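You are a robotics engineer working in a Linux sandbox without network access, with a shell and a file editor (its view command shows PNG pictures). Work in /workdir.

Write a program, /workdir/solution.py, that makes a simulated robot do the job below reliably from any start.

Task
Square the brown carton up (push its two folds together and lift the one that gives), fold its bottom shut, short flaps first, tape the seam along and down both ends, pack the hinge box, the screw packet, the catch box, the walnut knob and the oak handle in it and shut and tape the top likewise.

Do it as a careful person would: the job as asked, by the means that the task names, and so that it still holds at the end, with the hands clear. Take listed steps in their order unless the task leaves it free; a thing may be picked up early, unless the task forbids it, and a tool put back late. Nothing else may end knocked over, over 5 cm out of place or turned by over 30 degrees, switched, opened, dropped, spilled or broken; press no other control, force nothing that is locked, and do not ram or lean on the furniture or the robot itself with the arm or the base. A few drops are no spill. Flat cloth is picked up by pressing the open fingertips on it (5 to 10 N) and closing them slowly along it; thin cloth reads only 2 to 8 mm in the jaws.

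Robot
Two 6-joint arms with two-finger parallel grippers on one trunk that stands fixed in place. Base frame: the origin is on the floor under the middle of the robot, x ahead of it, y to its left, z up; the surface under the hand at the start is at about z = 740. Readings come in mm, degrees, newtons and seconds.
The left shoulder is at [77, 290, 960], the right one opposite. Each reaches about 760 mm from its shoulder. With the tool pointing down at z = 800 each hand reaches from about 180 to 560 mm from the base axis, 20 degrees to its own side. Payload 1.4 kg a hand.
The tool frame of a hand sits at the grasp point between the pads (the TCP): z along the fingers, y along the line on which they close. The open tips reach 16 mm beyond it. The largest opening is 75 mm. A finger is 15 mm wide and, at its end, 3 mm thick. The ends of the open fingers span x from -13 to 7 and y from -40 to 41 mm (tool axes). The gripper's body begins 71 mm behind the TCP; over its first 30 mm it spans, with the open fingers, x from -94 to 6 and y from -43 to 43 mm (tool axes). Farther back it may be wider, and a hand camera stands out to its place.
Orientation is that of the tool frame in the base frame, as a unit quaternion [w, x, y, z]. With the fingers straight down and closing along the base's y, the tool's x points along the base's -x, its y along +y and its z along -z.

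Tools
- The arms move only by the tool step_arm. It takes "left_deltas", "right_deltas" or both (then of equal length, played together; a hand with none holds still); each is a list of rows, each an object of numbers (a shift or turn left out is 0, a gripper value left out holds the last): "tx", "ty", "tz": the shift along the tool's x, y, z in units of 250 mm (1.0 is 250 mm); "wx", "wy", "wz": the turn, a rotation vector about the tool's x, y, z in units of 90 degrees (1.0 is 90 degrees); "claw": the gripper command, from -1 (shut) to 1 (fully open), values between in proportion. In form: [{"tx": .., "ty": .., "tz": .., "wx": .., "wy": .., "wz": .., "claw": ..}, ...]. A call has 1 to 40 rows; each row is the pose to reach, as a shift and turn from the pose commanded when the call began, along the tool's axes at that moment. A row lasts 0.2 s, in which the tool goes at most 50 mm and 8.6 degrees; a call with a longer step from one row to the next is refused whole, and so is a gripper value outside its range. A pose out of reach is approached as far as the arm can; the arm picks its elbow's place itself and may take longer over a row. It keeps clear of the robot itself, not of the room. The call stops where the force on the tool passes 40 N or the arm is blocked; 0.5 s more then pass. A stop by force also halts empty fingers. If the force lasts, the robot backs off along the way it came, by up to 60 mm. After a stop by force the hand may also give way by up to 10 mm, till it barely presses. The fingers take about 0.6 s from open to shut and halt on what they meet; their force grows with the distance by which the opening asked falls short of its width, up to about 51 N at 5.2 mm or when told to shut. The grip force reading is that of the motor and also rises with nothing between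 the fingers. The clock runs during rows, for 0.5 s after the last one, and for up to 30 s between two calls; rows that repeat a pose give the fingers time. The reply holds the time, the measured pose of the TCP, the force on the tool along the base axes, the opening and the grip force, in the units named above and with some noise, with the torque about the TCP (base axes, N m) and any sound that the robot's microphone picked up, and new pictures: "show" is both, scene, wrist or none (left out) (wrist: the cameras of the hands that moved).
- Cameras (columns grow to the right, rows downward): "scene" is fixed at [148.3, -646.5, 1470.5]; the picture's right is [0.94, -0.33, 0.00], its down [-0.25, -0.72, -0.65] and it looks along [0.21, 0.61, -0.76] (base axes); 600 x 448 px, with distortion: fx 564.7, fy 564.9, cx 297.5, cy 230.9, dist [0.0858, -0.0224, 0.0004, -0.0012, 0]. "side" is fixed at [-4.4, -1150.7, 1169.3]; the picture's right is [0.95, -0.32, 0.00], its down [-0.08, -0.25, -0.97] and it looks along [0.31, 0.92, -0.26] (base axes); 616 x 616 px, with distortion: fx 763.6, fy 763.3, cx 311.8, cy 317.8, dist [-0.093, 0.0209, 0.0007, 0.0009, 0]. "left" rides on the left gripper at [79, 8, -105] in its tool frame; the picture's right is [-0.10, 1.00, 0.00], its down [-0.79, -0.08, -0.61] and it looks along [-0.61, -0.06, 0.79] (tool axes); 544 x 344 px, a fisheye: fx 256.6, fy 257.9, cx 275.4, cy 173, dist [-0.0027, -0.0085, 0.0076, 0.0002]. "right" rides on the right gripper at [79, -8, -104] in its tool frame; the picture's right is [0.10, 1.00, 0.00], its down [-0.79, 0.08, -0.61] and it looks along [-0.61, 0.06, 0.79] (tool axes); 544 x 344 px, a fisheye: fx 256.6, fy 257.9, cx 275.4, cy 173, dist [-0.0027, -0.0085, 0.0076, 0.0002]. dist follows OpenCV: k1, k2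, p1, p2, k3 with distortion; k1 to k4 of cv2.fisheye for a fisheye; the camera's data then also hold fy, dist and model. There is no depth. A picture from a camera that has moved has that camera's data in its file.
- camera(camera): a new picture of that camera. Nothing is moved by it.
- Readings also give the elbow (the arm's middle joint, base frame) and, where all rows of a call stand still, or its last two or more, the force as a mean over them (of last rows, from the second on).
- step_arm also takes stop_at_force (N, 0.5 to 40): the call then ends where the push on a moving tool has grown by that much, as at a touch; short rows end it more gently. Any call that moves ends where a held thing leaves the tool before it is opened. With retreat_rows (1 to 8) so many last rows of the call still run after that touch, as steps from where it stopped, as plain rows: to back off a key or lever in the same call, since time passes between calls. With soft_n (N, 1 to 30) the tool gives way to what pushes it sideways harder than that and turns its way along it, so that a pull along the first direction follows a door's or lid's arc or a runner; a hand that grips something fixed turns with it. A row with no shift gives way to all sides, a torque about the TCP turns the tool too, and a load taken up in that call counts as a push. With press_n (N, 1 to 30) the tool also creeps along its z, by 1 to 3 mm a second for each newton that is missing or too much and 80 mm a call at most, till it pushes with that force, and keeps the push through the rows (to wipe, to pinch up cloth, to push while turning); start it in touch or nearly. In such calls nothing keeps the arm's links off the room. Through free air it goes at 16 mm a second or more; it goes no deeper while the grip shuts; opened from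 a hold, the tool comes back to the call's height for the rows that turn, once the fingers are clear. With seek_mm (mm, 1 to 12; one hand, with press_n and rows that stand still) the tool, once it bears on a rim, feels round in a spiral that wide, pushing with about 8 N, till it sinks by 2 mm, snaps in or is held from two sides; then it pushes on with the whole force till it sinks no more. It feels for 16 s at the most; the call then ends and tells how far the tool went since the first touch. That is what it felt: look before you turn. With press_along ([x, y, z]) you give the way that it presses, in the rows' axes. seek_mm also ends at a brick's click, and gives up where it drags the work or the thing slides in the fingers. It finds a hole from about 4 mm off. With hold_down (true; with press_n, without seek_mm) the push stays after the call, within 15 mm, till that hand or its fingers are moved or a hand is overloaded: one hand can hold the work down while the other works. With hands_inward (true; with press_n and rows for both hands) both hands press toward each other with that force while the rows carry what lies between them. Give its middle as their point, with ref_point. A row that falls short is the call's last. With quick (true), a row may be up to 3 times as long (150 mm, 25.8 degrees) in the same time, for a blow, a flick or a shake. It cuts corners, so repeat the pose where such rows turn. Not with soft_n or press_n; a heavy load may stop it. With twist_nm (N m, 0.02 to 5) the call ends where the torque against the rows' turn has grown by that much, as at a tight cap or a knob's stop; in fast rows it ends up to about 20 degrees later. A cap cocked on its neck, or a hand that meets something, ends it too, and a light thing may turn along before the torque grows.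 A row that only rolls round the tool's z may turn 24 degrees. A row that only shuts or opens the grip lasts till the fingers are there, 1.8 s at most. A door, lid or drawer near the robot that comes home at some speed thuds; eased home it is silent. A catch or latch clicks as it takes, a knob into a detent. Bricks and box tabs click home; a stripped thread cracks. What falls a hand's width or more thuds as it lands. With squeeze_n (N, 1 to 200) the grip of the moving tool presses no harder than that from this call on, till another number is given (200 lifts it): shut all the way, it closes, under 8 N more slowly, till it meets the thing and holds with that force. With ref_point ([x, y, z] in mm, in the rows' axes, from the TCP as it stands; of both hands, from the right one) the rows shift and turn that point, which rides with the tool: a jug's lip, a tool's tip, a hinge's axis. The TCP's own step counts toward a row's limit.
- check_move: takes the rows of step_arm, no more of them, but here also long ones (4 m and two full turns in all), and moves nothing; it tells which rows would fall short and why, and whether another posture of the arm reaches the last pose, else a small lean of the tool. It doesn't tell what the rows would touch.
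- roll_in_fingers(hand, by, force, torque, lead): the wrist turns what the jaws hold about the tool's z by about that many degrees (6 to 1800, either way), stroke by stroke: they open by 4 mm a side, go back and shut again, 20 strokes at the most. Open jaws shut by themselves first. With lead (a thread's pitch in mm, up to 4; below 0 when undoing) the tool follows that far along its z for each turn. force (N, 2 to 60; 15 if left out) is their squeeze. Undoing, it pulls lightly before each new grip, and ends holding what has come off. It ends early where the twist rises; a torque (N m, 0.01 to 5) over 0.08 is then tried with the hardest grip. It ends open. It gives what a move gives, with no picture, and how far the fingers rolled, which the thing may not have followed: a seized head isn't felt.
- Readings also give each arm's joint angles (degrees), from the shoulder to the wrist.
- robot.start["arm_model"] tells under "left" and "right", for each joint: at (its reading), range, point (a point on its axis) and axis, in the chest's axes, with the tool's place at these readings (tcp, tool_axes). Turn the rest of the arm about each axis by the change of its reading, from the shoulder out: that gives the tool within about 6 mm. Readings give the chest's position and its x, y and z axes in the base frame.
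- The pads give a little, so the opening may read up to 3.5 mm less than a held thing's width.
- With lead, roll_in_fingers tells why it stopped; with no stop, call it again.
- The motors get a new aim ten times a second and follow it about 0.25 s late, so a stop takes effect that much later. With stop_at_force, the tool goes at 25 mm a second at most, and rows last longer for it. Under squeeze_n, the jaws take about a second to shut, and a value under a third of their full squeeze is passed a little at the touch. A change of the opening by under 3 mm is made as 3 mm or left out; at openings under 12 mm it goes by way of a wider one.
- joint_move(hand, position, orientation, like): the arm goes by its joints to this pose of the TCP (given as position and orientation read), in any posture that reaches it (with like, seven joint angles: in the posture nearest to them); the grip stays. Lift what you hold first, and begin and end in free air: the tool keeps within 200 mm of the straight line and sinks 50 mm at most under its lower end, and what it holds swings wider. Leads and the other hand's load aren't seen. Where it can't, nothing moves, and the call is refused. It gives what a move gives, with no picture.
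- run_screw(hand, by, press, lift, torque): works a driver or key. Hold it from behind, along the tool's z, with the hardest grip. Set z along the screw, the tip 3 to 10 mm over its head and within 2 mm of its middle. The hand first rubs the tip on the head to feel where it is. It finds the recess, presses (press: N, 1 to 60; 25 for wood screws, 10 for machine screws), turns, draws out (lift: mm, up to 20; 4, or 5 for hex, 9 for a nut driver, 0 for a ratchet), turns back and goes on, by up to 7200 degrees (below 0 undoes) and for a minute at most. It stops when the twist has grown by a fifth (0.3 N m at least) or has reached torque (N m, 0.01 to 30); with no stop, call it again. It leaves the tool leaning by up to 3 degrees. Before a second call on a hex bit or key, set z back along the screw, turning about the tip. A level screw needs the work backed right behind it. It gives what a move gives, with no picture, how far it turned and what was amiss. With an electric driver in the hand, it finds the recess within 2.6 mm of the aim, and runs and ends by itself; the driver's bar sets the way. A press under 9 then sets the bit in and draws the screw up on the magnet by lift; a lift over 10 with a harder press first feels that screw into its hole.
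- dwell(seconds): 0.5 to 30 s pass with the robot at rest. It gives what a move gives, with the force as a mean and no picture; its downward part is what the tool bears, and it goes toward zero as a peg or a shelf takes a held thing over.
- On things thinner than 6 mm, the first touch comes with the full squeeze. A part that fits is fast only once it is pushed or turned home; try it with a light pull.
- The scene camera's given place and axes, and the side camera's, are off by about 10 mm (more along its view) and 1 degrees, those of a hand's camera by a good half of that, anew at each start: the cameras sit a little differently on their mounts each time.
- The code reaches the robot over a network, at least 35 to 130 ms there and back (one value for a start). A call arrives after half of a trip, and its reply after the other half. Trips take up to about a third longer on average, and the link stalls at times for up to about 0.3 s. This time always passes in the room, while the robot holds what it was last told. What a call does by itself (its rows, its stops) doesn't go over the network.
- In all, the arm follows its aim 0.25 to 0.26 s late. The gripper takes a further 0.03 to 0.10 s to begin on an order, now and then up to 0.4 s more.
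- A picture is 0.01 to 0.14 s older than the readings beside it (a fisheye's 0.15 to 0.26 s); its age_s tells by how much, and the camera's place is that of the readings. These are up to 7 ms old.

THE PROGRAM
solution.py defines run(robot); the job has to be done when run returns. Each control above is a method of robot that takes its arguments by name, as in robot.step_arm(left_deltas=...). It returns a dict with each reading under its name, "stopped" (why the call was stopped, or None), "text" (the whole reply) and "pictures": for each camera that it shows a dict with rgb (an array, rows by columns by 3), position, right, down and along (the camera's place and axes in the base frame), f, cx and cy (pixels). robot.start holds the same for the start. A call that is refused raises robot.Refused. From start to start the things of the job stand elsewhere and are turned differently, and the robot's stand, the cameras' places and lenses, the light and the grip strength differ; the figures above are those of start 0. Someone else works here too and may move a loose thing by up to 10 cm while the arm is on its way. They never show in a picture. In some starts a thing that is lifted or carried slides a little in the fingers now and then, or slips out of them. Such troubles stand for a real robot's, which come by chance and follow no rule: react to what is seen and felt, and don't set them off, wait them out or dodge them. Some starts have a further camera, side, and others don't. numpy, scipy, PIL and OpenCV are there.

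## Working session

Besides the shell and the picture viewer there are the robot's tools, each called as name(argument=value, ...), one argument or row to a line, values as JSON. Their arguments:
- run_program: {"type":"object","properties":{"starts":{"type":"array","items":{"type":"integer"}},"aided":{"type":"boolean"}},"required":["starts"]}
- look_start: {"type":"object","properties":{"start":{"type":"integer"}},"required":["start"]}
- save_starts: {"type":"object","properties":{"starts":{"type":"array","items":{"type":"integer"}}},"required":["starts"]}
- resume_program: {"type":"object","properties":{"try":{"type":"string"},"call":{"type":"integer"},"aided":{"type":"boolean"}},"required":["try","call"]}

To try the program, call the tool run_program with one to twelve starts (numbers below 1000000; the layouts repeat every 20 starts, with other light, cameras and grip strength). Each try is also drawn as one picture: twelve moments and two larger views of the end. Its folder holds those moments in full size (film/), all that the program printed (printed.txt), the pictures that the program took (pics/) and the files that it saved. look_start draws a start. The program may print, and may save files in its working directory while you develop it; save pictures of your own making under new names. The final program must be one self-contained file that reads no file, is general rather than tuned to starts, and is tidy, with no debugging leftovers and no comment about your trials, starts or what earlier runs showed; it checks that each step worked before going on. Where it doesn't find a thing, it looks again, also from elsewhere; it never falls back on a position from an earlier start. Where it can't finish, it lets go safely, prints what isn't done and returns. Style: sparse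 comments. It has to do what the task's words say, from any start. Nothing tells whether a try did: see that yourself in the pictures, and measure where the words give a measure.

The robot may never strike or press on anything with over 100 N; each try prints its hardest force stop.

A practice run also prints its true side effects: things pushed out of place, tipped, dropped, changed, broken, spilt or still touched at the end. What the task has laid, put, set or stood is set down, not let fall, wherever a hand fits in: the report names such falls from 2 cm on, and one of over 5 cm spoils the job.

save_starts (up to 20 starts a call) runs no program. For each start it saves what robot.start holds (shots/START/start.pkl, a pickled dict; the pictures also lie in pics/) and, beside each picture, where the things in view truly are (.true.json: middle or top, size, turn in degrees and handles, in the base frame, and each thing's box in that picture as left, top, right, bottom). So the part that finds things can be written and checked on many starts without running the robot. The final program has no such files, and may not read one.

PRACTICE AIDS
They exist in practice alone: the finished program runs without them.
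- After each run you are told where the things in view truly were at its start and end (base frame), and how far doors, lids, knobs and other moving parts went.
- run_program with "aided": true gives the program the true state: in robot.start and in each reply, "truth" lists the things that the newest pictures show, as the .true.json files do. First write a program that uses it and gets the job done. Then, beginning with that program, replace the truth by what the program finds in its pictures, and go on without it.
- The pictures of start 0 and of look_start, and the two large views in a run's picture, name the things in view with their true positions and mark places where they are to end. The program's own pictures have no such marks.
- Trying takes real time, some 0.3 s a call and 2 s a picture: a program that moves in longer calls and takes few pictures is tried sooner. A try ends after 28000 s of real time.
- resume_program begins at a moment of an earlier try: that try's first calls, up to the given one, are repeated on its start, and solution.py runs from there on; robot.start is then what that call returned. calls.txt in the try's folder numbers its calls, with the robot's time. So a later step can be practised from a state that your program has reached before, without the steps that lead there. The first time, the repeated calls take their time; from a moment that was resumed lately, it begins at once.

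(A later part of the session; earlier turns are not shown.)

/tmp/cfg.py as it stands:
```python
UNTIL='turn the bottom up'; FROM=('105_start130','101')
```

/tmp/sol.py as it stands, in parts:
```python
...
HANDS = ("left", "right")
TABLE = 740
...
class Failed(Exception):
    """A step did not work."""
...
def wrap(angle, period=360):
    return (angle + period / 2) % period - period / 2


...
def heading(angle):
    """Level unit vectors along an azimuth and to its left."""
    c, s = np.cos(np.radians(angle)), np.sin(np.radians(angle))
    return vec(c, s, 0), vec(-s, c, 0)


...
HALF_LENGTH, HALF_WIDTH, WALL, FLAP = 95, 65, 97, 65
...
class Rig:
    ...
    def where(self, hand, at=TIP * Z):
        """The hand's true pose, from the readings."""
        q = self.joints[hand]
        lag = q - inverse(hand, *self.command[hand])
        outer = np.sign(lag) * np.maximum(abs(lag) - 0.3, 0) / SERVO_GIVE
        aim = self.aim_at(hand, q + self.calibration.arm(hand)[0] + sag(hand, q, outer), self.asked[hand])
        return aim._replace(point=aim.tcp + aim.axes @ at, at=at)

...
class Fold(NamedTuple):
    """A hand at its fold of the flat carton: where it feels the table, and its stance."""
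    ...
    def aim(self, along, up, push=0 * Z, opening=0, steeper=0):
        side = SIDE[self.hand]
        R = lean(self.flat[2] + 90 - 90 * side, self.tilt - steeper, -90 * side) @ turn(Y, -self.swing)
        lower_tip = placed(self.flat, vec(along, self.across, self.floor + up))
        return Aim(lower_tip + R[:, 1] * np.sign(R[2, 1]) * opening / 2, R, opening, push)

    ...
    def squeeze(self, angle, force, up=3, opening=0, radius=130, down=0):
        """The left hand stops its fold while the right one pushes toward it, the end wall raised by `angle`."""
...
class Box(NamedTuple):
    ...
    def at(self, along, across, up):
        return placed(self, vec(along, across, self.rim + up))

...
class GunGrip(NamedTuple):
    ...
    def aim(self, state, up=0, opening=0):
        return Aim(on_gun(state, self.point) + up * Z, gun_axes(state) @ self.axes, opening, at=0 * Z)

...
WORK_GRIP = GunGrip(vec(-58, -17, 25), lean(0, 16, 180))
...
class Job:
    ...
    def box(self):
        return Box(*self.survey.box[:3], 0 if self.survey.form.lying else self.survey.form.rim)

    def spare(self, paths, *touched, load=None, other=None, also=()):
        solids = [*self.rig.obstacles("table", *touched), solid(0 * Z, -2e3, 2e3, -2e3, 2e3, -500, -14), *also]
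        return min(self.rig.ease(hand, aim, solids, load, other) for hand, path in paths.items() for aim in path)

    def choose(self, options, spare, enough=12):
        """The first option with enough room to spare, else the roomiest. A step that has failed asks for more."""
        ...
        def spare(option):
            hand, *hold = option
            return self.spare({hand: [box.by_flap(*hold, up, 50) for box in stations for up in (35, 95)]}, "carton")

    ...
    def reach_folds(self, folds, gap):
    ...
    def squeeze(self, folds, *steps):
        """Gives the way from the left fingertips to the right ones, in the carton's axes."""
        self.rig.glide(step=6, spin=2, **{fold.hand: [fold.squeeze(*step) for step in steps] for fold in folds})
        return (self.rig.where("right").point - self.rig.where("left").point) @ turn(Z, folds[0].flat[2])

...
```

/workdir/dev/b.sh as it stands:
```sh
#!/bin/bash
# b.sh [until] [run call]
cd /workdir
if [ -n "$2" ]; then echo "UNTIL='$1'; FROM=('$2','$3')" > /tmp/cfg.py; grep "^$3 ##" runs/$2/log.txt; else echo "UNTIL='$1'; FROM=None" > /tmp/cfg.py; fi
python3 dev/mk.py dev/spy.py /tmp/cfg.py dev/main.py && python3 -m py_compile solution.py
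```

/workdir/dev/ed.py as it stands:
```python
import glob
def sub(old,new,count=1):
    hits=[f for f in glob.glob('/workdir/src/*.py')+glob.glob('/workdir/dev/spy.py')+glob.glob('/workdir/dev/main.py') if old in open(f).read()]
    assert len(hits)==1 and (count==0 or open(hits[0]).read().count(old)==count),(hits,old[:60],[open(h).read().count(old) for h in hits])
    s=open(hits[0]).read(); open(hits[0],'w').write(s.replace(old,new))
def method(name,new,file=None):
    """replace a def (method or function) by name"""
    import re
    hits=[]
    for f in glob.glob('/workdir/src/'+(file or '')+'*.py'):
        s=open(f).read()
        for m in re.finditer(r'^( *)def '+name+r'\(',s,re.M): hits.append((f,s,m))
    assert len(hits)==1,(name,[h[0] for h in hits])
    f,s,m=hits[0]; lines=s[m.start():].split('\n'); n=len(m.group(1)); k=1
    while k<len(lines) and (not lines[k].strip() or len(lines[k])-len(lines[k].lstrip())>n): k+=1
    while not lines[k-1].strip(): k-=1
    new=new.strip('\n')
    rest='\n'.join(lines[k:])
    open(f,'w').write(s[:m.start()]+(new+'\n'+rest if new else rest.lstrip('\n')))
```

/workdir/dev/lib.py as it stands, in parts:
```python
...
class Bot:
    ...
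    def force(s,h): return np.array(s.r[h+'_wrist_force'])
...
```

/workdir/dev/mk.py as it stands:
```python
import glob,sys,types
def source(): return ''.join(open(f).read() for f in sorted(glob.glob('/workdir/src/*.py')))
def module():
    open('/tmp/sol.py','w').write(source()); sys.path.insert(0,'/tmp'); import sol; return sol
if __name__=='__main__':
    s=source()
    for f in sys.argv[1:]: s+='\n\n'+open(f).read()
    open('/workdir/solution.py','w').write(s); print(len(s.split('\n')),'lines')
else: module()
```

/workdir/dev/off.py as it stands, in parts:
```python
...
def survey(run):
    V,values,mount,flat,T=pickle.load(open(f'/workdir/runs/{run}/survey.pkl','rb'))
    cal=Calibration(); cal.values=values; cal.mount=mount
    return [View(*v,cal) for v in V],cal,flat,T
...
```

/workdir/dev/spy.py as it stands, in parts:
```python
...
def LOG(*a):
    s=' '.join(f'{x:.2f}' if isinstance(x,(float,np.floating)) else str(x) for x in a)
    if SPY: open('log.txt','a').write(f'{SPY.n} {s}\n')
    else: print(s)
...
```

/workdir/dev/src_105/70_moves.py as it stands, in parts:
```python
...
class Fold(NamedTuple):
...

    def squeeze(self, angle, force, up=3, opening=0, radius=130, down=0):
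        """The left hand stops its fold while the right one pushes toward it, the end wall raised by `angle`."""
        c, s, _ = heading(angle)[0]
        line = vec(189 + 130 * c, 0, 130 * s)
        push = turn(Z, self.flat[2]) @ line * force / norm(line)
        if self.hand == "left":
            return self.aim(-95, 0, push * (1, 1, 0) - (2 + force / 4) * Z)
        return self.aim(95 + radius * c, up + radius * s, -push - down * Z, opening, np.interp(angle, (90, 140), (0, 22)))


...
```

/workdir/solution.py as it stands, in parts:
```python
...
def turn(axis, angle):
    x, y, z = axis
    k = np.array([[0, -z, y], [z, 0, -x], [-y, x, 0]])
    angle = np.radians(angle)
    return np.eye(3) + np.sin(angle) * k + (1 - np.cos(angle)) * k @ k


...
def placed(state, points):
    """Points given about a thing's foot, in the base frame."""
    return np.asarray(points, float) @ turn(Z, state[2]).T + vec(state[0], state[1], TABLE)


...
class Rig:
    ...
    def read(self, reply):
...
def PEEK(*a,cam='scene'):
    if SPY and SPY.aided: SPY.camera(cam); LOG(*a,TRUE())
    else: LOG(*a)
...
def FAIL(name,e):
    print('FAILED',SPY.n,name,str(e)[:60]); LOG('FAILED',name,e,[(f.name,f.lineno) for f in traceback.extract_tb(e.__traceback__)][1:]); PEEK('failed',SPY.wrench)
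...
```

```bash
cd /workdir; cat > /tmp/e.py <<'E'
from ed import *
method('low_way','''
    def low_way(self, gun):
        """Level poses just over the table, from where the gun lies to where it can be stood up by the box."""
        def way(spot):
            yaw, x, y = spot
            goal = x, y, gun[2] + wrap(self.box.yaw + yaw - gun[2]), 0
            return [WORK_GRIP.aim(state, 30) for state in np.linspace(gun, goal, 9)]

        spots = itertools.product((195, 170, 150, 130), (335, 310), range(-400, -561, -20))
        spot, room = self.choose(spots, lambda spot: self.spare({"right": way(spot)[1:]}, "gun", load=WORK_GRIP.load), 15)
        LOG("low way", spot, room)
        return way(spot) if room > 5 else way(spot)[:1]
''')
E
dev/py /tmp/e.py; PYTHONUNBUFFERED=1 dev/py dev/dry.py 0 2 5 9 13 15 16 2>&1 | tail -12; cat dev/main.py dev/trace.py; sed -n 1,200p dev/spy.py
```

```text
0 8 s 286 3405 | low w (195, 335, -400) 21 | low w (195, 335, -400) 21 | low w (195, 335, -400) 26 | low w (195, 335, -400) 26
2 8 s 285 3544 | low w (195, 310, -420) 16 | low w (195, 310, -420) 16 | low w (195, 310, -400) 19 | low w (195, 310, -400) 19
5 8 s 286 3554 | low w (170, 310, -480) 15 | low w (170, 310, -480) 15 | low w (195, 310, -400) 19 | low w (195, 310, -400) 19
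9 8 s 298 3429 | low w (195, 310, -440) 20 | low w (150, 335, -480) 23 | low w (195, 335, -400) 26 | low w (195, 335, -400) 26
13 9 s 285 3524 | low w (150, 310, -500) 18 | low w (150, 310, -500) 18 | low w (150, 310, -500) 18 | low w (150, 310, -500) 18
15 8 s 285 3557 | low w (195, 335, -420) 18 | low w (195, 335, -420) 18 | low w (195, 335, -400) 21 | low w (195, 335, -400) 21
16 8 s 297 3606 | low w (195, 335, -400) 22 | low w (195, 310, -440) 18 | low w (195, 335, -400) 25 | low w (195, 335, -400) 25
def run(robot):
    r=spy(robot); job=RESTORE(*FROM) if FROM else Job(r)
    try: job.work(); PEEK('## done')
    except StopIteration: pass
    except Exception as e: FAIL('END',e)
s=open('/workdir/solution.py').read()
s=s.replace('''            self.squeeze(folds, *rising)
''','''            for st in rising:
                self.squeeze(folds, st); PEEK(round(st[0]),*[(rig.where(h).point-placed(left.flat,0*Z))@turn(Z,left.flat[2]) for h in HANDS],*[f@turn(Z,left.flat[2]) for f in rig.force.values()])
''').replace("FAIL(name, failure)","FAIL(name, failure); raise StopIteration")
open('/workdir/solution.py','w').write(s)
import pickle,time,os,traceback,sys
np.set_printoptions(precision=1,suppress=True,linewidth=220)
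SPY=None
def LOG(*a):
    s=' '.join(f'{x:.2f}' if isinstance(x,(float,np.floating)) else str(x) for x in a)
    if SPY: open('log.txt','a').write(f'{SPY.n} {s}\n')
    else: print(s)
def TRUE():
    if not SPY or not SPY.T: return ''
    s=SPY; c=s.T.get('brown carton',{})
    o=f"| C{c.get('centre')} y{c.get('yaw')} t{c.get('tilt')}{'' if 'brown carton' in s.fresh else '?'} ".replace('.0','')
    for k,t in sorted(s.T.items(),key=lambda kv:kv[0].split()[::-1]):
        if 'now' in t and 'back wall' not in k: o+=''.join(w[0] for w in k.split())[:2]+f"{t['now']:.0f}{'' if k in s.fresh else '?'} "
    return o
def PEEK(*a,cam='scene'):
    if SPY and SPY.aided: SPY.camera(cam); LOG(*a,TRUE())
    else: LOG(*a)
class Spy:
    def __init__(s,robot):
        s.r=robot; s.wrench=None; s.n=0; s.T={}; s.fresh=set(); s.Refused=robot.Refused; s.start=robot.start; s.aided='truth' in robot.start; s.see(robot.start)
    def see(s,r):
        if r.get('truth') and r.get('pictures'):
            s.fresh={t['name'].replace('brown carton ','') for t in r['truth']}
            for t in r['truth']: s.T[t['name'].replace('brown carton ','')]=t
    def call(s,k,**kw):
        r=getattr(s.r,k)(**kw); s.n+=1; s.see(r)
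        if k!='camera':
            s.wrench=[r.get(h+q) for h in HANDS for q in ('_wrist_force','_moment')]
            e=[l for l in r['text'].split('\n') if not l.startswith(('stops so far','clock','left_','right_','chest','left joints allow','right joints allow'))]
            if e: LOG('  >',' ; '.join(e)[:400])
        return r
    def camera(s,camera): return s.call('camera',camera=camera)
    def __getattr__(s,k): return lambda **kw: s.call(k,**kw)
def spy(robot):
    global SPY
    SPY=Spy(robot); os.makedirs('views',exist_ok=True); look=Rig.look
    def look2(rig,name,lens=None):
        v=look(rig,name,lens); v.n=SPY.n
        L={k:x for k,x in v.lens.items() if k!='rgb'}; L['jpg']=cv2.imencode('.jpg',v.lens['rgb'],[1,97,cv2.IMWRITE_JPEG_SAMPLING_FACTOR,cv2.IMWRITE_JPEG_SAMPLING_FACTOR_444])[1]
        pickle.dump((name,L,dict(rig.joints),dict(rig.opening),rig.calibration.values,rig.calibration.mount,SPY.T,SPY.fresh),open(f'views/{SPY.n:03d}_{name}.pkl','wb'))
        return v
    Rig.look=look2
    return SPY
def TAPE(job,label):
    r=job.rig; R=r.where('right').axes@WORK_GRIP.axes.T
    PEEK(label,job.box.local(r.where("left").point),r.force["left"],job.roller(),r.force["right"]@turn(Z,job.box.yaw),round(np.degrees(np.arcsin(-R[2,0]))))
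def ITEMS(job):
    if SPY and SPY.T: LOG('items',*[f"{f.name[:4]}{job.box.local(vec(*t['centre'])).round()+(0,0,93)} t{t['tilt']:.0f}" for f in FITTINGS if (t:=SPY.T.get(f.name)) and f.name not in [g.name for g in job.unpacked]])
def WHERE(name):
    t=SPY.T.get(name) if SPY else None
    return f"| {t['centre']} {t['yaw']} t{t.get('tilt')}{'' if name in SPY.fresh else '?'}".replace('.0','') if t else ''
def BOX():
    K=('brown carton','back wall','left wall','right wall')
    if not SPY or any(k not in SPY.T for k in K): return ''
    P=[vec(*SPY.T[k]['centre']) for k in K]; F=[k in SPY.fresh for k in K]
    c=(P[2]+P[3])/2 if F[2] and F[3] else (P[0]+P[1])/2
    return f"| {c[:2]} {azimuth(P[3]-P[2]):.1f}{'' if all(F) else ''.join('01'[f] for f in F)}"
import io
class PK(pickle.Pickler):
    def persistent_id(s,o):
        if o is SPY: return 'SPY'
        if isinstance(o,type) and globals().get(o.__name__) is o and o.__module__==Aim.__module__: return o.__name__
class UP(pickle.Unpickler):
    def persistent_load(s,k): return OldGrip if k=='GunGrip' else globals()[k]
class OldGrip(tuple):
    def __new__(c,*a): return GunGrip(*a[:2])
def MARK(job,label):
    os.makedirs('state',exist_ok=True); PK(open(f'state/{SPY.n}.pkl','wb')).dump((job,SPY.n,SPY.T)); LOG('##',label,round(time.time()-T0))
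    if UNTIL and UNTIL in label: raise StopIteration
def FAIL(name,e):
    print('FAILED',SPY.n,name,str(e)[:60]); LOG('FAILED',name,e,[(f.name,f.lineno) for f in traceback.extract_tb(e.__traceback__)][1:]); PEEK('failed',SPY.wrench)
def RESTORE(run,label):
    job,SPY.n,SPY.T=UP(open(f'/workdir/runs/{run}/state/{label}.pkl','rb')).load()
    if len(job.survey.gun)==3:
        job.survey.gun=np.r_[job.survey.gun,0]
        if job.gun_home is not None: job.gun_home=np.r_[job.gun_home,0]
    job.wariness=0; S=job.survey
    if len(job.rig.room.get('wall',[0,0]))==1: job.rig.room['wall'].append(solid([*S.placard[:2], S.wall[2]], -900, 900, 200, 600, 0, 900))
    job.rig.room['body']=Rig(SPY).room['body']
    K=lambda f: FITTINGS[3]._replace(tipped=f.tipped) if f.cue=='walnut' else [g for g in FITTINGS if g.name==f.name][0]._replace(size=f.size)
    job.unpacked=[K(f) for f in job.unpacked]; S.fittings={K(f):s for f,s in S.fittings.items()}
    return job
T0=time.time()
```

```bash
cd /workdir; grep -n "" runs/105_start130/log.txt | sed -n 1,60p | cut -c1-330 | grep -v "^[0-9]*:[0-9]* \(hinge\|screw\|catch\|walnut\|oak\|gun\)"; grep -l "FAILED square" runs/*/log.txt
```

```text
1:0 ## look round 0
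2:3 room [ 599.2 -300.2  -90.6] [442.8 421.7 -97.1]
3:41 calibrated [ 384.3 -183.7 -112.2] 0.89 [-0.4  0.2  2.2  2.  -2.1 -1.9] 
4:41 room [ 598.5 -303.1  -90.5] [453.  420.7 -98. ]
12:49 ## square the carton 180
13:54 flat [ 384.3 -183.  -112.1] 0.88 
14:54 room to square -2.07
15:54 flat goal [ 380. -190. -104.] 13.63
16:54 stances [(42, 0, 0, 13), (30, -15, 0, 14)]
17:61 still there 0.80 0.76
18:63 floor -0.69 2.54 [-0.5  1.   3.7] [ 0.7 -1.9 10.3] 0.00 0.00
19:71 flat [ 391.6 -188.9 -106.2] 0.94 
20:71 room to square 13.63
21:78 still there 0.91 0.85
22:80 floor -0.52 1.35 [-2.9  2.2  5.1] [ 1.2 -5.9  8.8] 0.00 0.00
23:82 push 4.50 [320.6  -3.4   6.9] 5.47 [ 0.4 12.9  6.2] [-4.1 -9.4  0. ]
24:83 push 18 [319.9  -5.4   8.1] [ 1.7 21.1  8.6] [ -4.5 -18.   -0.8]
25:84 push 25 [317.4  -5.4  11.8] [ 5.1 26.3 10.3] [ -6.9 -24.5   0.2]
26:85 push 30 [314.9  -6.1  16.3] [11.6 28.2 13. ] [ -9.1 -28.1   3.9]
27:86 thirty 5.87 [302.1  -2.2  67.1] [ 2.2 13.   4.6] [ -1.7 -11.2   2.3]
28:87   > stopped in row 12 (right hand): the force on the tool passed its limit at 40 N (the readings are from after the stop); the commanded pose is now the measured one
29:88 FAILED square the carton a move ended early: stopped in row 12 (right hand): the force on the tool passed its limit at 40 N (the readings are from after the stop); the commanded pose is now the measured one [('square', 1655), ('squeeze', 1612), ('glide', 734), ('play', 747)]
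30:88 failed [[-0.8, 3.2, 4.7], [-0.04, 0.03, -0.01], [-0.9, 1.4, 0.5], [-0.07, 0.02, 0.01]]
31:88 ## find the carton again 323
32:101 identify (162, True, array([ 370., -203., -195.,   -0.,   -2.,    2.,  -34.,    6.]), 0.5) (162, True, array([ 376., -247., -106.,  -80.,    3.,   -9.,  -15.,   -1.]), 0.94) (162, True, array([ 376., -247., -106.,  -80.,    3.,   -9.,  -13.,   -1.]), 0.94) (162, True, array([ 367., -234., -195.,  -40.,   -4.,  -16.,   22.
33:101 ## square the carton 365
34:108 still there 0.86 0.77
35:110 floor -0.03 1.12 [-1.6  1.3  4. ] [-0.9 -1.8  8.6] 0.00 0.00
36:114 cradle [ 0.9 -1.4 -0.5]
37:117 over [-2.  -1.1  0.6]
38:123 box [ 376.1 -152.5 -104.5   -5.8   11.2    6.6   24.9   16. ] 0.42  
39:132 box [ 373.  -151.7 -104.2   -5.4   19.9    7.5   34.9   23.6] 0.33  
40:132 FAILED square the carton the carton does not rest as it should [('square', 1668), ('find_box', 1177)]
41:132 failed [[1.0, -1.1, 0.1], [0.02, 0.03, -0.01], [1.5, -0.1, -0.1], [0.01, 0.06, 0.01]]
42:132 ## find the carton again 531
43:143 identify (162, True, array([383., -82., -17.,  -4.,  14.,  19.,  24.,   1.]), 0.43) (162, True, array([ 389., -109., -106.,  -75.,    9.,    2.,   -3.,   -7.]), 0.85) (162, True, array([ 389., -109., -106.,  -75.,    9.,    2.,   -3.,   -7.]), 0.85) (162, True, array([ 381., -150., -196.,  -31.,    3.,   24.,    7.,    4.
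44:143 ## square the carton 579
45:150 still there 0.81 0.69
46:153 floor -1.51 0.17 [-3.3  1.4  7.3] [-0.8 -4.2  9.7] 0.00 0.00
47:157 cradle [-1.8 -1.7  0.3]
48:159   > the right forearm leant on something, up to 6 N
49:160 over [-0.3 -1.5  0.7]
50:166 box [ 358.1  -71.6 -105.7   -0.4    9.5   10.3   34.7   37.5] 0.41  
51:175 box [ 364.5  -75.3 -109.5   -0.9    2.1    2.7   53.7   -0.3] 0.29  
52:175 FAILED square the carton the carton does not rest as it should [('square', 1668), ('find_box', 1177)]
53:175 failed [[1.0, -1.3, 0.4], [-0.01, 0.0, -0.04], [-0.4, 0.5, 0.7], [-0.03, 0.0, -0.03]]
54:175 ## find the carton again 751
55:187 identify (162, True, array([401.,  42., -18.,  -9.,  -2.,  -7.,   7.,  -0.]), 0.37) (162, True, array([ 385.,  -35., -107.,  -76.,    2.,   -4.,   -5.,  -16.]), 0.79) (162, True, array([ 385.,  -34., -107.,  -76.,    5.,   -5.,   -5.,  -14.]), 0.74) (162, True, array([ 369.,  -67., -199.,  -37.,   -4.,   -7.,    1.,    3.
56:187 ## square the carton 790
57:194 still there 0.70 0.42
58:197 floor 5.85 0.37 [-1.7  0.2  5. ] [-2.8 -6.7 11.1] 0.00 0.00
59:201 cradle [-1.6 -0.3 -0.2]
60:204 over [-1.  -1.9  0.2]
runs/068_start10/log.txt
runs/068_start2/log.txt
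runs/068_start4/log.txt
runs/070_start4/log.txt
runs/071_start25/log.txt
runs/071_start29/log.txt
runs/073_start11/log.txt
runs/073_start18/log.txt
runs/073_start29/log.txt
runs/079_start53/log.txt
runs/079_start58/log.txt
runs/089_start116/log.txt
runs/100_start120/log.txt
runs/105_start130/log.txt
runs/106_start130/log.txt
runs/108_start130/log.txt
runs/109_start130/log.txt
```

```bash
cd /workdir; grep -h "thirty\|FAILED square\|cradle" runs/{089,100,105}_*/log.txt | cut -c1-150 | awk '{print}' | head -0; for f in runs/{079,089,100,105}_*/log.txt; do echo "$(basename $(dirname $f)) $(grep -m1 thirty $f | cut -d' ' -f3- ) $(grep 'FAILED square' $f | head -1 | cut -c22-100)"; done | tr -s ' '; grep -n "" runs/105_start130/calls.txt | sed -n 85,90p | cut -c1-250
```

```text
079_start40 9.60 [303.9 -1. 64. ] [-1.5 12.2 4.5] [ 2.5 -11.9 3.7] | C[400, -89, 742] y-80 t0 bb0 fb0? lb0 rb-0 bt0? ft0 lt0 rt-0 lw29 rw29 
079_start45 7.49 [301.3 0.7 70. ] [ 2.8 11.7 4.9] [ -0.2 -11.4 3.9] | C[405, -82, 742] y-96 t0 bb0? fb0 lb0 rb-0 bt0 ft0? lt0 rt0 lw30 rw30 
079_start48 7.31 [300.9 -3. 68.2] [-0.9 11.9 5.7] [-0.5 -9.8 2.9] | C[443, -110, 742] y-89 t0 bb0? fb0? lb0 rb0 bt0 ft0 lt0 rt-0 lw30 rw30 
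079_start49 8.43 [305.5 0.5 62.9] [ 5.5 12. 7.3] [ -1.5 -12.1 3.3] | C[363, -69, 742] y-103 t0 bb0 fb0? lb0 rb-0 bt0? ft0 lt0 rt-0 lw29 rw29 
079_start53 7.59 [301.3 -3.4 68.9] [ 6. 10.4 5.8] [ -2.1 -12. 3.3] | C[431, -186, 742] y-105 t0 bb0 fb0? lb0 rb-0 bt0? ft0 lt0 rt-0 lw31 rw31 carton a pose is out of the left arm's reach [('square', 1498), ('unlock', 1482
079_start54 8.00 [301.6 -5. 68.2] [ 3.5 12.1 4.3] [ -1.1 -10.7 3.4] | C[387, -91, 742] y-97 t0 bb0 fb0 lb0 rb-0 bt0? ft0? lt0 rt0 lw30 rw30 
079_start57 7.25 [304.8 -0.7 65.5] [-1.4 11.7 4. ] [ -0.9 -12.1 4.8] | C[409, -69, 742] y-90 t0 bb0? fb0? lb0 rb-0 bt0 ft0 lt0 rt-0 lw30 rw30 
079_start58 6.54 [301.5 -4.7 71.7] [ 5.3 10.8 6.4] [ -2.8 -10.9 3. ] | C[449, -131, 742] y-104 t0 bb0 fb0? lb0 rb-0 bt0? ft0 lt0 rt-0 lw30 rw30 carton a pose is out of the left arm's reach [('square', 1498), ('unlock', 1482
089_start100 9.49 [304. -2. 66.6] [-1.5 12.2 6.5] [ 0.5 -11.1 4.5] 
089_start105 8.74 [300.6 1.6 69.9] [-0.2 13.1 5.7] [ 0.4 -12.3 3.4] 
089_start106 9.23 [299.8 -6.5 70.2] [ 4.7 10.4 5.9] [-2.6 -9.4 2.5] 
089_start110 6.87 [301.9 -4.9 69.6] [ 0.7 12.8 5.1] [ -2.1 -10.8 4.2] 
089_start112 6.02 [301.8 -3.4 70.3] [ 1.7 11.3 6.6] [ -2.9 -10.4 3. ] 
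089_start114 8.32 [298.2 -5.6 72.1] [ 0.6 11.4 4.9] [-0.6 -9.9 3.1] 
089_start116 8.92 [298.1 -0.4 70.6] [2.6 9.4 2.5] [-0.7 -9.9 1.7] carton a move ended early: out of reach [('square', 1570), ('unlock', 1554), ('
089_start119 7.63 [301.8 -1.2 70.8] [ 2.1 10.8 4.4] [ -1.8 -12.1 3.5] 
100_start120 7.68 [304.2 1.2 64.3] [-2.1 12.1 4.8] [ 1.5 -11. 4.2] carton a move ended early: stopped in row 6 (left hand): the force on the tool 
100_start121 8.28 [299.6 2.2 71.5] [ 0.5 12.7 6. ] [ 2.6 -12.4 2.8] 
100_start122 6.80 [303.4 -1.3 65.7] [-2.1 12.1 5.7] [ 2. -11.8 3.4] 
100_start123 7.04 [302.8 -0.8 68.2] [ 3. 12.2 4.4] [ -3.8 -11.4 3.6] 
100_start124 9.51 [299. -0.1 71.4] [ 0.6 10.9 3.5] [ -0.3 -11. 4.2] 
100_start126 8.35 [300.3 -7.9 69.7] [ 4.7 10.3 5.7] [ -2.2 -10.4 3.9] 
100_start128 6.47 [302.1 -1.6 67.7] [ 1. 10.8 4.3] [ 2.3 -10.5 2.4] 
100_start129 7.84 [303.8 -0.8 65.8] [ 1.4 12.3 5.7] [ 0.4 -12.3 3.6] 
105_start125 6.70 [301.6 -0.5 70.8] [ 1.8 10.9 5. ] [ -0.3 -10.7 2.6] 
105_start130 5.87 [302.1 -2.2 67.1] [ 2.2 13. 4.6] [ -1.7 -11.2 2.3] carton a move ended early: stopped in row 12 (right hand): the force on the too
105_start131 8.26 [304.3 0.9 65.5] [-0.1 13.1 6. ] [ 1.7 -13.3 4.3] 
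105_start132 7.20 [302.4 -2.4 70. ] [ 5.4 10.9 7. ] [ -2.5 -11.8 4.4] 
105_start133 7.11 [302.1 0.1 68.1] [ 3.8 11.9 5.6] [ -1.5 -10.2 3.9] 
105_start134 7.97 [302. -5.7 68. ] [ 2.8 11.8 5.1] [ -0.7 -12.4 3. ] 
105_start135 6.64 [301.2 -0.2 68. ] [-1. 10.3 5.1] [ 1.8 -11.6 3.6] 
105_start136 9.13 [297.8 -3.1 69.9] [ 0. 10.7 5.4] [ -0.2 -11.1 4.2] 
105_start137 8.35 [303.1 -0.1 66.3] [ 1.1 11.2 4.6] [ 1.1 -12.4 3.9] 
105_start138 5.47 [301.6 -5.2 68.2] [-1.3 11.1 6.2] [ -1.5 -10.8 2.2] 
105_start139 8.67 [300.9 -0.1 72.2] [ 3.6 11. 6.5] [ -2.4 -10.2 3.6] 
85:85 175.2 s step_arm
86:86 178.8 s step_arm
87:87 181.8 s step_arm
88:88 188.2 s step_arm
89:89 190.9 s step_arm
90:90 193.5 s step_arm
```

```bash
cd /workdir; diff dev/src_105/80_job.py src/80_job.py | head -90; grep -h "^1[01][0-9] " runs/108_start130/log.txt | cut -c1-260 | head -24; echo;  grep -h "^1[012][0-9] " runs/109_start130/log.txt | cut -c1-260 | head -24
```

```text
220a221
>         """Get the flat carton's fold to give; gives the steps that raise it farther."""
225c226,227
<                 return folds
---
>                 return folds, [*((angle, 410 / angle) for angle in (40, 50, 60, 70, 80, 86)),
>                                *((86, 4, 3, opening, 130, 1) for opening in (12, 24, 36))]
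229,231c231,234
<     def reach_under_fold(self):
<         """Take up a carton that has sprung part of the way back."""
<         flat = np.r_[self.box.at(HALF_WIDTH * heading(self.survey.box[3])[0][1], 0, 0)[:2], self.box.yaw]
---
>     def regain_fold(self):
>         """Set the open jaws astride a fold that has sprung part of the way back; gives the steps that raise it."""
>         skew = self.survey.box[3]
>         flat, start = np.r_[self.box.at(HALF_WIDTH * heading(skew)[0][1], 0, 0)[:2], self.box.yaw], max(90 + skew, 4)
233,234c236,237
<         self.squeeze(folds, *[(angle, angle / 5, 3, 0, 120) for angle in range(0, 40, 10)])
<         return folds
---
>         self.squeeze(folds, (start, 0, -8, 36, 148), (start, 0, -8, 36))
>         return folds, [(angle, 3 + min(410 / angle, 14), -8, 36) for angle in np.linspace(start, 86, 9)]
239c242
<         folds, radius = (self.reach_under_fold(), 120) if self.survey.form else (self.unlock(), 130)
---
>         folds, rising = self.regain_fold() if self.survey.form else self.unlock()
243c246
<             self.squeeze(folds, *[(angle, 410 / angle, 3, 0, radius) for angle in (40, 50, 60, 70, 80, 86)])
---
>             self.squeeze(folds, *rising)
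247,248c250
<         self.squeeze(folds, *[(86, 4, 3, opening, radius, 1) for opening in (12, 24, 36)],
<                      (88, 4, 3, 36, 120, 2), (92, 4, 3, 36, 108, 5), (100, 3, 4, 36, 106, 9))
---
>         self.squeeze(folds, (88, 4, 3, 36, 120, 2), (92, 4, 3, 36, 108, 5), (100, 3, 4, 36, 106, 9))
555a558,569
>     def low_way(self, gun):
>         """Level poses just over the table, from where the gun lies to where it can be stood up by the box."""
>         def way(spot):
>             yaw, x, y = spot
>             goal = x, y, gun[2] + wrap(self.box.yaw + yaw - gun[2]), 0
>             return [WORK_GRIP.aim(state, 30) for state in np.linspace(gun, goal, 9)]
> 
>         spots = itertools.product((195, 170, 150, 130), (335, 310), range(-400, -561, -20))
>         spot, room = self.choose(spots, lambda spot: self.spare({"right": way(spot)[1:]}, "gun", load=WORK_GRIP.load), 15)
>         LOG("low way", spot, room)
>         return way(spot) if room > 5 else way(spot)[:1]
> 
557c571
<         rig, survey = self.rig, self.survey
---
>         rig = self.rig
559c573
<         rig.glide(step=15, right=WORK_GRIP.aim(survey.gun, 90))
---
>         rig.glide(right=self.low_way(self.survey.gun))
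565c579,581
<         rig.travel(right=WORK_GRIP.aim(place, 90))
---
>         way = self.low_way(place)
>         rig.travel(right=way[-1].moved(20 * Z))
>         rig.glide(right=way[::-1])
101 ## square the carton 0
108 still there 0.87 0.75
111 floor 0.05 1.43 [-1.   2.7  5.1] [ 0.7 -1.8  6.5] 0.00 0.00
114   > stopped in row 39 (right hand): the force on the tool passed its limit at 55 N (the readings are from after the stop); the commanded pose is now the measured one
116 FAILED square the carton a move ended early: stopped in row 39 (right hand): the force on the tool passed its limit at 55 N (the readings are from after the stop); the commanded pose is now the measured one [('square', 1658), ('squeeze', 1612), ('glide', 7
116 failed [[3.0, -1.1, 1.7], [-0.06, -0.01, -0.01], [-1.6, 5.7, 13.3], [3.16, -1.84, 0.75]]
116 ## find the carton again 78
119   > stopped in row 6 (right hand): the held thing left the tool; the commanded pose is now the measured one

101 ## square the carton 0
108 still there 0.87 0.78
110 floor -0.16 1.50 [-2.6  2.2  3.7] [-1.1 -2.8  7.3] 0.00 0.00
114 10 [-84.2  -1.2   0.6] [184.1  -5.3  51. ] [-9.   2.6  3.2] [9.7 1.  3.3] | C[395, -196, 742] y-107 t0 bb-0 lb0 rb0 bt0 lt0 rt-0 lw26 rw26 
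116 20 [-80.9  -1.8   0.9] [175.9  -4.7  70.1] [-6.5 -2.6  0.5] [4.3 0.5 0.6] | C[394, -200, 742] y-107 t0 bb-0 lb0 rb0 bt0 lt0 rt-0 lw36 rw36 
118 29 [-80.2  -1.8   1. ] [171.   -3.2  85.8] [-5.6 -2.1  0.3] [4.8 0.  0.7] | C[394, -201, 747] y-107 t3 bb-0 lb0 rb0 bt0 lt0 rt-0 lw37 rw37 
120 39 [-80.2  -1.7   1.1] [165.3  -2.5  98. ] [-2.8 -2.9 -0.6] [3.9 0.8 0.7] | C[394, -200, 752] y-107 t6 bb-0 lb0 rb0 bt0 lt0 rt-0 lw37 rw37 
122 48 [-82.3  -0.7   0.8] [158.5  -0.9 108.4] [-2.9 -1.3  1.2] [6.9 1.1 1.3] | C[395, -198, 756] y-106 t9 bb-0 lb0 rb0 bt0 lt0 rt-0 lw37 rw37 
124 58 [-85.2   0.1   1.2] [147.8  -1.5 117.8] [-3.5  2.8  0.9] [11.1  1.6  5.4] | C[396, -194, 759] y-106 t10 bb-0 lb0 rb0 bt0 lt0 rt-0 lw40 rw40 
126 67 [-89.6  -0.3   0.2] [137.9  -1.2 127.1] [-4.8  1.1  3.6] [18.   0.7 11.1] | C[398, -190, 763] y-106 t12 bb-0 lb0 rb0 bt0 lt0 rt-0 lw41 rw41 
128 77 [-92.8  -0.3  -0.2] [125.1  -2.9 133.7] [-8.  -1.5  4.8] [31.   1.1 20.4] | C[398, -187, 764] y-106 t13 bb-0 lb0 rb0 bt0 lt0 rt-0 lw45 rw45 
129   > stopped in row 3 (right hand): the force on the tool passed its limit at 49 N (the readings are from after the stop); the commanded pose is now the measured one
```

```bash
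cd /workdir; cat > /tmp/e.py <<'E'
from ed import *
sub('''    def squeeze(self, angle, force, up=3, opening=0, radius=130, down=0):''','''    def squeeze(self, angle, force, up=3, opening=0, radius=130, down=0, steeper=0):''')
sub('''        return self.aim(95 + radius * c, up + radius * s, -push - down * Z, opening, np.interp(angle, (90, 140), (0, 22)))''',
'''        steeper += np.interp(angle, (90, 140), (0, 22))
        return self.aim(95 + radius * c, up + radius * s, -push - down * Z, opening, steeper)''')
sub('''                return folds, [*((angle, 410 / angle) for angle in (40, 50, 60, 70, 80, 86)),
                               *((86, 4, 3, opening, 130, 1) for opening in (12, 24, 36))]
''','''                return folds, [(angle, 410 / angle) for angle in (40, 50, 60, 70, 80, 86)]
''')
method('regain_fold','''
    def regain_fold(self):
        """Set a steep finger against a fold that has sprung part of the way back; gives the steps that raise it."""
        skew = self.survey.box[3]
        flat, start = np.r_[self.box.at(HALF_WIDTH * heading(skew)[0][1], 0, 0)[:2], self.box.yaw], 90 + skew
        folds = self.reach_folds([Fold(hand, flat) for hand in HANDS], 18)
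        self.squeeze(folds, (7, 0, -15, 0, 140, 0, 24), (start, 0, -15, 0, 140, 0, 24))
        return folds, [*((angle, min(450 / angle, 16), -15, 0, 130, 0, 24) for angle in np.linspace(start, 70, 7)), (86, 5, -2)]

    def raise_wall(self, folds, steps):
        """A jolt that stops the hands leaves the wall resting on the finger, so they go on from there."""
        for _ in range(3):
            try:
                return self.squeeze(folds, *steps)
            except Failed:
                height = self.rig.where("right").point[2] - TABLE
                steps = [step for step in steps if 2 * HALF_WIDTH * heading(step[0])[0][1] > height - 12] or steps[-1:]
        self.squeeze(folds, (40, 4), (20, 4), (0, 0), (0, 0, 3, 0, 150))
        raise Failed("the carton's wall could not be raised")
''')
sub('''        try:
            self.squeeze(folds, *rising)
        except Failed:
            self.squeeze(folds, (40, 4), (20, 4), (0, 0), (0, 0, 3, 0, 150))
            raise
        self.squeeze(folds, (88, 4, 3, 36, 120, 2), (92, 4, 3, 36, 108, 5), (100, 3, 4, 36, 106, 9))
''','''        self.raise_wall(folds, rising)
        self.squeeze(folds, *[(86, 4, 3, opening, 130, 1) for opening in (12, 24, 36)],
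                     (88, 4, 3, 36, 120, 2), (92, 4, 3, 36, 108, 5), (100, 3, 4, 36, 106, 9))
''')
E
dev/py /tmp/e.py; dev/b.sh "turn the bottom up" 105_start130 101
```

```text
101 ## square the carton 365
2322 lines
```

resume_program(
  try="105_start130",
  call=101,
  aided=true,
)

```text
start 130: the program ran to its end; ended at 743 s after 229 calls; force stops 0; side effects: none; picture: runs/110_start130/film.png
truly, at the start (base frame, mm): brown carton middle [390.0, -185.0, 742.0], turned -111.0 degrees; hinge box middle [609.0, 149.0, 761.0], turned -39.0 degrees; brown carton inside top [350.0, -169.0, 808.0], turned -111.0 degrees; screw packet middle [562.0, 67.0, 763.0], turned -28.0 degrees; catch box middle [476.0, 125.0, 759.0], turned -35.0 degrees; walnut knob middle [517.0, 210.0, 765.0], turned -123.0 degrees; oak handle middle [420.0, 216.0, 760.0], turned -117.0 degrees; brown carton left bottom flap middle [329.0, -128.0, 748.0], turned to 0.0 degrees (shut 90.0, open 0.0); brown carton front bottom flap middle [314.0, -155.0, 742.0], turned to 0.0 degrees (shut 90.0, open 0.0); brown carton left wall middle [401.0, -157.0, 748.0], turned to 2.0 degrees (shut 90.0, open 0.0); brown carton back bottom flap middle [266.0, -276.0, 750.0], turned to 0.0 degrees (shut 90.0, open 0.0); brown carton left top flap middle [473.0, -185.0, 748.0], turned to 0.0 degrees (shut 90.0, open 0.0); brown carton back wall middle [342.0, -306.0, 750.0], turned to 178.0 degrees (shut 90.0, open 0.0); brown carton front top flap middle [465.0, -214.0, 742.0], turned to 0.0 degrees (shut 90.0, open 0.0); brown carton right bottom flap middle [259.0, -305.0, 744.0], turned to -0.0 degrees (shut 90.0, open 0.0); brown carton right wall middle [331.0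, -334.0, 744.0], turned to 2.0 degrees (shut 90.0, open 0.0)
truly, at the end (base frame, mm): brown carton middle [365.0, -65.0, 742.0], turned -117.0 degrees; hinge box middle [609.0, 150.0, 761.0], turned -39.0 degrees; brown carton inside top [327.0, -46.0, 808.0], turned -117.0 degrees; screw packet middle [565.0, 51.0, 763.0], turned -31.0 degrees; catch box middle [477.0, 125.0, 759.0], turned -35.0 degrees; walnut knob middle [518.0, 211.0, 765.0], turned -123.0 degrees; oak handle middle [420.0, 217.0, 760.0], turned -117.0 degrees; brown carton back bottom flap middle [238.0, -135.0, 794.0], turned to 0.2 degrees (shut 90.0, open 0.0); brown carton left bottom flap middle [312.0, 2.0, 770.0], turned to -0.4 degrees (shut 90.0, open 0.0); brown carton back wall middle [310.0, -172.0, 795.0], turned to 157.9 degrees (shut 90.0, open 0.0); brown carton front bottom flap middle [292.0, -28.0, 742.0], turned to 1.0 degrees (shut 90.0, open 0.0); brown carton back top flap middle [383.0, -209.0, 795.0], turned to 0.1 degrees (shut 90.0, open 0.0); brown carton left wall middle [381.0, -33.0, 770.0], turned to 22.1 degrees (shut 90.0, open 0.0); brown carton right bottom flap middle [225.0, -169.0, 766.0], turned to -0.3 degrees (shut 90.0, open 0.0); brown carton right wall middle [294.0, -204.0, 766.0], turned to 22.1 degrees (shut 90.0, open 0.0); brown carton right top flap middle [363.0, -239.0, 767.0], turned to 0.8 degrees (shut 90.0, open 0.0)
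truly, parts that move: brown carton left bottom flap turns from 90 (shut) to 0 (open) degrees: 0 at the start, -0.4 to 0 on the way, -0.4 at the end; brown carton front bottom flap turns from 90 (shut) to 0 (open) degrees: 0 at the start, 0 to 1.3 on the way, 1 at the end; brown carton left wall turns from 90 (shut) to 0 (open) degrees: 2 at the start, 2 to 50.2 on the way, 22.1 at the end; brown carton back bottom flap turns from 90 (shut) to 0 (open) degrees: 0 at the start, 0 to 0.2 on the way, 0.2 at the end; brown carton left top flap turns from 90 (shut) to 0 (open) degrees: 0 at the start, 0 to 1.4 on the way, 1.1 at the end; brown carton back wall turns from 90 (shut) to 0 (open) degrees: 178 at the start, 129.8 to 178 on the way, 157.9 at the end; brown carton front top flap turns from 90 (shut) to 0 (open) degrees: 0 at the start, 0 to 0.9 on the way, -0 at the end; brown carton right bottom flap turns from 90 (shut) to 0 (open) degrees: -0 at the start, -0.3 to -0 on the way, -0.3 at the end
FAILED 136 square the carton the carton does not rest as it should
FAILED 182 square the carton the carton does not rest as it should
FAILED 228 square the carton the carton does not rest as it should
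FAILED 249 square the carton a move ended early: out of reach
FAILED 271 square the carton a move ended early: out of reach
FAILED 293 square the carton a move ended early: out of reach
FAILED 315 square the carton a move ended early: out of reach
FAILED 329 END could not square the carton
```

```bash
cd /workdir; grep -h "^1[0-4][0-9] " runs/110_start130/log.txt | cut -c1-200 | head -12
cat > dev/trace.py <<'E'
s=open('/workdir/solution.py').read()
s=s.replace('''        self.raise_wall(folds, rising)
''','''        for st in rising:
            self.squeeze(folds, st); PEEK(round(st[0]),*[(rig.where(h).point-placed(left.flat,0*Z))@turn(Z,left.flat[2]) for h in HANDS],*[f@turn(Z,left.flat[2]) for f in rig.force.values()])
''').replace("FAIL(name, failure)","FAIL(name, failure); raise StopIteration")
open('/workdir/solution.py','w').write(s)
E
dev/b.sh "turn the bottom up" 105_start130 101; python3 dev/trace.py
```

```text
101 ## square the carton 0
108 still there 0.86 0.78
111 floor -0.11 1.15 [-0.8  2.2  4.7] [-0.7 -3.   7.7] 0.00 0.00
117 cradle [-1.1 -1.  -0.2] | C[400, -168, 802] y-106 t38 bb-0? lb0 rb0 bt0 ft0 lt0 rt0 lw36 rw36 
121 over [-2.4  0.4 -0.2] | C[415, -56, 742] y-103 t0 bb0 lb0 rb-0 bt0 ft0? lt0 rt1 lw26 rw26 
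127 box [ 392.6 -125.8 -102.6    0.7   11.8    8.    10.2  -14.6] 0.38 | [ 401.5 -113.5] -103.5 | C[415, -56, 742] y-103 t0 bb0 fb0 lb0 rb-0 bt0 ft0? lt0 rt1? lw26 rw26 
136 box [ 392.7 -121.8 -101.8    5.5   15.1    7.7   22.3   13.8] 0.34 | [ 401.5 -113.5] -103.50111 | C[415, -56, 742] y-103 t0? bb0 fb0 lb0 rb-0 bt0 ft0? lt0 rt1 lw26 rw26 
136 FAILED square the carton the carton does not rest as it should [('square', 1678), ('find_box', 1177)]
137 failed [[0.9, 0.1, -0.1], [-0.02, 0.01, 0.0], [-0.4, -0.6, -1.1], [-0.03, 0.03, 0.01]] | C[415, -56, 742] y-103 t0? bb0 fb0 lb0 rb-0 bt0 ft0? lt0 rt1 lw26 rw26 
137 ## find the carton again 119
148 identify (162, True, array([ 384., -101., -194.,    2.,  -12.,   -0.,   -9.,    4.]), 0.47) (162, True, array([ 399., -112., -104.,  -64.,   -5.,    3.,   -3.,   -9.]), 0.8) (162, True, array([ 39
148 ## square the carton 152
101 ## square the carton 365
2322 lines
```

resume_program(
  try="105_start130",
  call=101,
  aided=true,
)

```text
start 130: the program ran to its end; ended at 304 s after 49 calls; force stops 0; side effects: none; picture: runs/111_start130/film.png
truly, at the start (base frame, mm): brown carton middle [390.0, -185.0, 742.0], turned -111.0 degrees; hinge box middle [609.0, 149.0, 761.0], turned -39.0 degrees; brown carton inside top [350.0, -169.0, 808.0], turned -111.0 degrees; screw packet middle [562.0, 67.0, 763.0], turned -28.0 degrees; catch box middle [476.0, 125.0, 759.0], turned -35.0 degrees; walnut knob middle [517.0, 210.0, 765.0], turned -123.0 degrees; oak handle middle [420.0, 216.0, 760.0], turned -117.0 degrees; brown carton left bottom flap middle [329.0, -128.0, 748.0], turned to 0.0 degrees (shut 90.0, open 0.0); brown carton front bottom flap middle [314.0, -155.0, 742.0], turned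 to 0.0 degrees (shut 90.0, open 0.0); brown carton left wall middle [401.0, -157.0, 748.0], turned to 2.0 degrees (shut 90.0, open 0.0); brown carton back bottom flap middle [266.0, -276.0, 750.0], turned to 0.0 degrees (shut 90.0, open 0.0); brown carton left top flap middle [473.0, -185.0, 748.0], turned to 0.0 degrees (shut 90.0, open 0.0); brown carton back wall middle [342.0, -306.0, 750.0], turned to 178.0 degrees (shut 90.0, open 0.0); brown carton front top flap middle [465.0, -214.0, 742.0], turned to 0.0 degrees (shut 90.0, open 0.0); brown carton right bottom flap middle [259.0, -305.0, 744.0], turned to -0.0 degrees (shut 90.0, open 0.0); brown carton right wall middle [331.0, -334.0, 744.0], turned to 2.0 degrees (shut 90.0, open 0.0)
truly, at the end (base frame, mm): hinge box middle [609.0, 149.0, 761.0], turned -39.0 degrees; brown carton inside top [375.0, -38.0, 808.0], turned -107.0 degrees; screw packet middle [562.0, 67.0, 763.0], turned -28.0 degrees; catch box middle [476.0, 125.0, 759.0], turned -35.0 degrees; walnut knob middle [517.0, 211.0, 765.0], turned -123.0 degrees; oak handle middle [420.0, 216.0, 760.0], turned -117.0 degrees; brown carton back wall middle [382.0, -160.0, 807.0], turned to 151.8 degrees (shut 90.0, open 0.0); brown carton back bottom flap middle [304.0, -136.0, 807.0], turned to 0.0 degrees (shut 90.0, open 0.0); brown carton back top flap middle [459.0, -184.0, 807.0], turned to 0.0 degrees (shut 90.0, open 0.0); brown carton right wall middle [370.0, -197.0, 773.0], turned to 28.2 degrees (shut 90.0, open 0.0); brown carton right bottom flap middle [296.0, -174.0, 773.0], turned to -0.0 degrees (shut 90.0, open 0.0); brown carton right top flap middle [444.0, -219.0, 773.0], turned to 0.8 degrees (shut 90.0, open 0.0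); brown carton left bottom flap middle [353.0, 10.0, 776.0], turned to 0.0 degrees (shut 90.0, open 0.0); brown carton left wall middle [427.0, -13.0, 776.0], turned to 28.2 degrees (shut 90.0, open 0.0); brown carton front bottom flap middle [338.0, -26.0, 742.0], turned to 0.5 degrees (shut 90.0, open 0.0); brown carton left top flap middle [501.0, -36.0, 776.0], turned to 0.3 degrees (shut 90.0, open 0.0)
truly, parts that move: brown carton left bottom flap turns from 90 (shut) to 0 (open) degrees: 0 at the start, 0 to 0 on the way, 0 at the end; brown carton front bottom flap turns from 90 (shut) to 0 (open) degrees: 0 at the start, 0 to 0.5 on the way, 0.5 at the end; brown carton left wall turns from 90 (shut) to 0 (open) degrees: 2 at the start, 2 to 73.9 on the way, 28.2 at the end; brown carton back bottom flap turns from 90 (shut) to 0 (open) degrees: 0 at the start, 0 to 0 on the way, 0 at the end; brown carton left top flap turns from 90 (shut) to 0 (open) degrees: 0 at the start, 0 to 0.3 on the way, 0.3 at the end; brown carton back wall turns from 90 (shut) to 0 (open) degrees: 178 at the start, 106.1 to 178 on the way, 151.8 at the end; brown carton front top flap turns from 90 (shut) to 0 (open) degrees: 0 at the start, 0 to 0.1 on the way, 0.1 at the end; brown carton right bottom flap turns from 90 (shut) to 0 (open) degrees: -0 at the start, -0 to -0 on the way, -0 at the end
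FAILED 149 square the carton the carton does not rest as it should
```

```bash
cd /workdir; cat runs/111_start130/log.txt | cut -c1-200 | head -22
```

```text
101 ## square the carton 0
108 still there 0.86 0.78
110 floor -0.17 1.35 [-2.3  2.5  4.3] [-1.1 -2.5  7.2] 0.00 0.00
114 10 [-95.5  -0.2  -0.2] [222.6  -1.6  10.3] [-17.9  -3.7   8.2] [18.6 -1.3  2.6] | C[399, -185, 742] y-106 t0 bb-0 lb0 rb0 bt0 lt0 rt-0 lw8 rw8 
116 20 [-95.3  -0.2  -0.1] [219.   -1.1  30.1] [-17.7  -1.9   7.9] [16.7  0.5  3.5] | C[399, -185, 742] y-106 t0 bb-0 lb0 rb0 bt0 lt0 rt-0 lw18 rw18 
118 30 [-95.5   0.5   0.1] [211.3  -0.5  51. ] [-16.3  -3.5   7.7] [15.   1.   5.8] | C[399, -185, 742] y-106 t0 bb-0 lb0 rb0 bt0 lt0 rt-0 lw27 rw27 
120 40 [-96.1   0.4  -0.2] [199.9   0.5  70.1] [-11.8   1.1   6.2] [14.3  1.4  7.7] | C[399, -185, 742] y-106 t0 bb-0 lb0 rb0 bt0 lt0 rt-0 lw37 rw37 
122 50 [-96.4   0.2  -0.2] [186.1   1.1  86.1] [-10.6   0.9   5.9] [11.4  1.7  9.2] | C[399, -185, 742] y-106 t0 bb-0 lb0 rb0 bt0 lt0 rt-0 lw46 rw46 
124 60 [-95.8   0.4  -0.4] [151.4  -0.6  99.6] [-9.2 -2.7  5.3] [ 2.6  2.2 -0.9] | C[395, -185, 743] y-105 t0 bb0 lb0 rb0 bt0 lt0 rt-0 lw64 rw64 
126 70 [-95.7   0.6   0.1] [130.9  -0.4 109.3] [-6.7  2.   5.5] [ 1.9 -1.4  0.2] | C[395, -186, 744] y-105 t0 bb0 lb0 rb0 bt0 lt0 rt-0 lw74 rw74 
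128 86 [-95.8   1.1   0.5] [101.8  -0.  129.2] [-5.8 -2.   3.6] [ 0.  -0.7  0.7] | C[397, -178, 784] y-105 t25 bb0 lb0 rb0 bt0 lt0 rt-0 lw42 rw42 
130 cradle [-0.3 -0.9 -0.1] | C[400, -168, 802] y-106 t38 bb0 lb0 rb0 bt0 lt0 rt0 lw37 rw37 
134 over [-0.5  0.3 -0.2] | C[416, -50, 742] y-107 t0 bb0 lb0 rb-0 bt0 lt0 rt1 lw28 rw28 
140 box [ 388.5 -118.5 -106.2   -4.4   14.6   12.6   11.8  -19.9] 0.38 | [ 398.5 -105. ] -107.2 | C[416, -50, 742] y-107 t0 bb0 fb0 lb0 rb-0 bt0 lt0 rt1? lw28 rw28 
149 box [ 389.5 -116.7 -105.7   -1.8   14.1   13.    21.8   14.5] 0.33 | [ 398.5 -105. ] -107.20111 | C[416, -50, 742] y-107 t0? bb0 fb0 lb0 rb-0 bt0 lt0 rt1 lw28 rw28 
149 FAILED square the carton the carton does not rest as it should [('square', 1679), ('find_box', 1177)]
150 failed [[1.5, -1.1, 0.9], [-0.03, 0.03, -0.01], [-0.3, -0.6, 0.8], [0.04, 0.0, -0.02]] | C[416, -50, 742] y-107 t0? bb0 fb0 lb0 rb-0 bt0 lt0 rt1 lw28 rw28 
```

```bash
cd /workdir; cat > /tmp/e.py <<'E'
from ed import *
sub('''                return folds, [(angle, 410 / angle) for angle in (40, 50, 60, 70, 80, 86)]
''','''                return folds, [*((angle, 410 / angle) for angle in (40, 50, 60, 70, 80, 86)),
                               *((86, 4, 3, opening, 130, 1) for opening in (12, 24, 36)), (88, 4, 3, 36, 120, 2)]
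''')
sub('''        return folds, [*((angle, min(450 / angle, 16), -15, 0, 130, 0, 24) for angle in np.linspace(start, 70, 7)), (86, 5, -2)]
''','''        return folds, [*((angle, min(410 / angle, 16), -15, 0, 130, 0, 24) for angle in np.linspace(start, 90, 9)),
                       *((92, 4, -15, opening, 130, 1) for opening in (0, 12, 24, 36))]
''')
sub('''        self.squeeze(folds, *[(86, 4, 3, opening, 130, 1) for opening in (12, 24, 36)],
                     (88, 4, 3, 36, 120, 2), (92, 4, 3, 36, 108, 5), (100, 3, 4, 36, 106, 9))
''','''        self.squeeze(folds, (92, 4, 3, 36, 108, 5), (100, 3, 4, 36, 106, 9))
''')
E
dev/py /tmp/e.py; dev/b.sh "turn the bottom up" 105_start130 101; sed -i 's/FAIL(name, failure)/FAIL(name, failure); raise StopIteration/' solution.py
```

```text
101 ## square the carton 365
2323 lines
```

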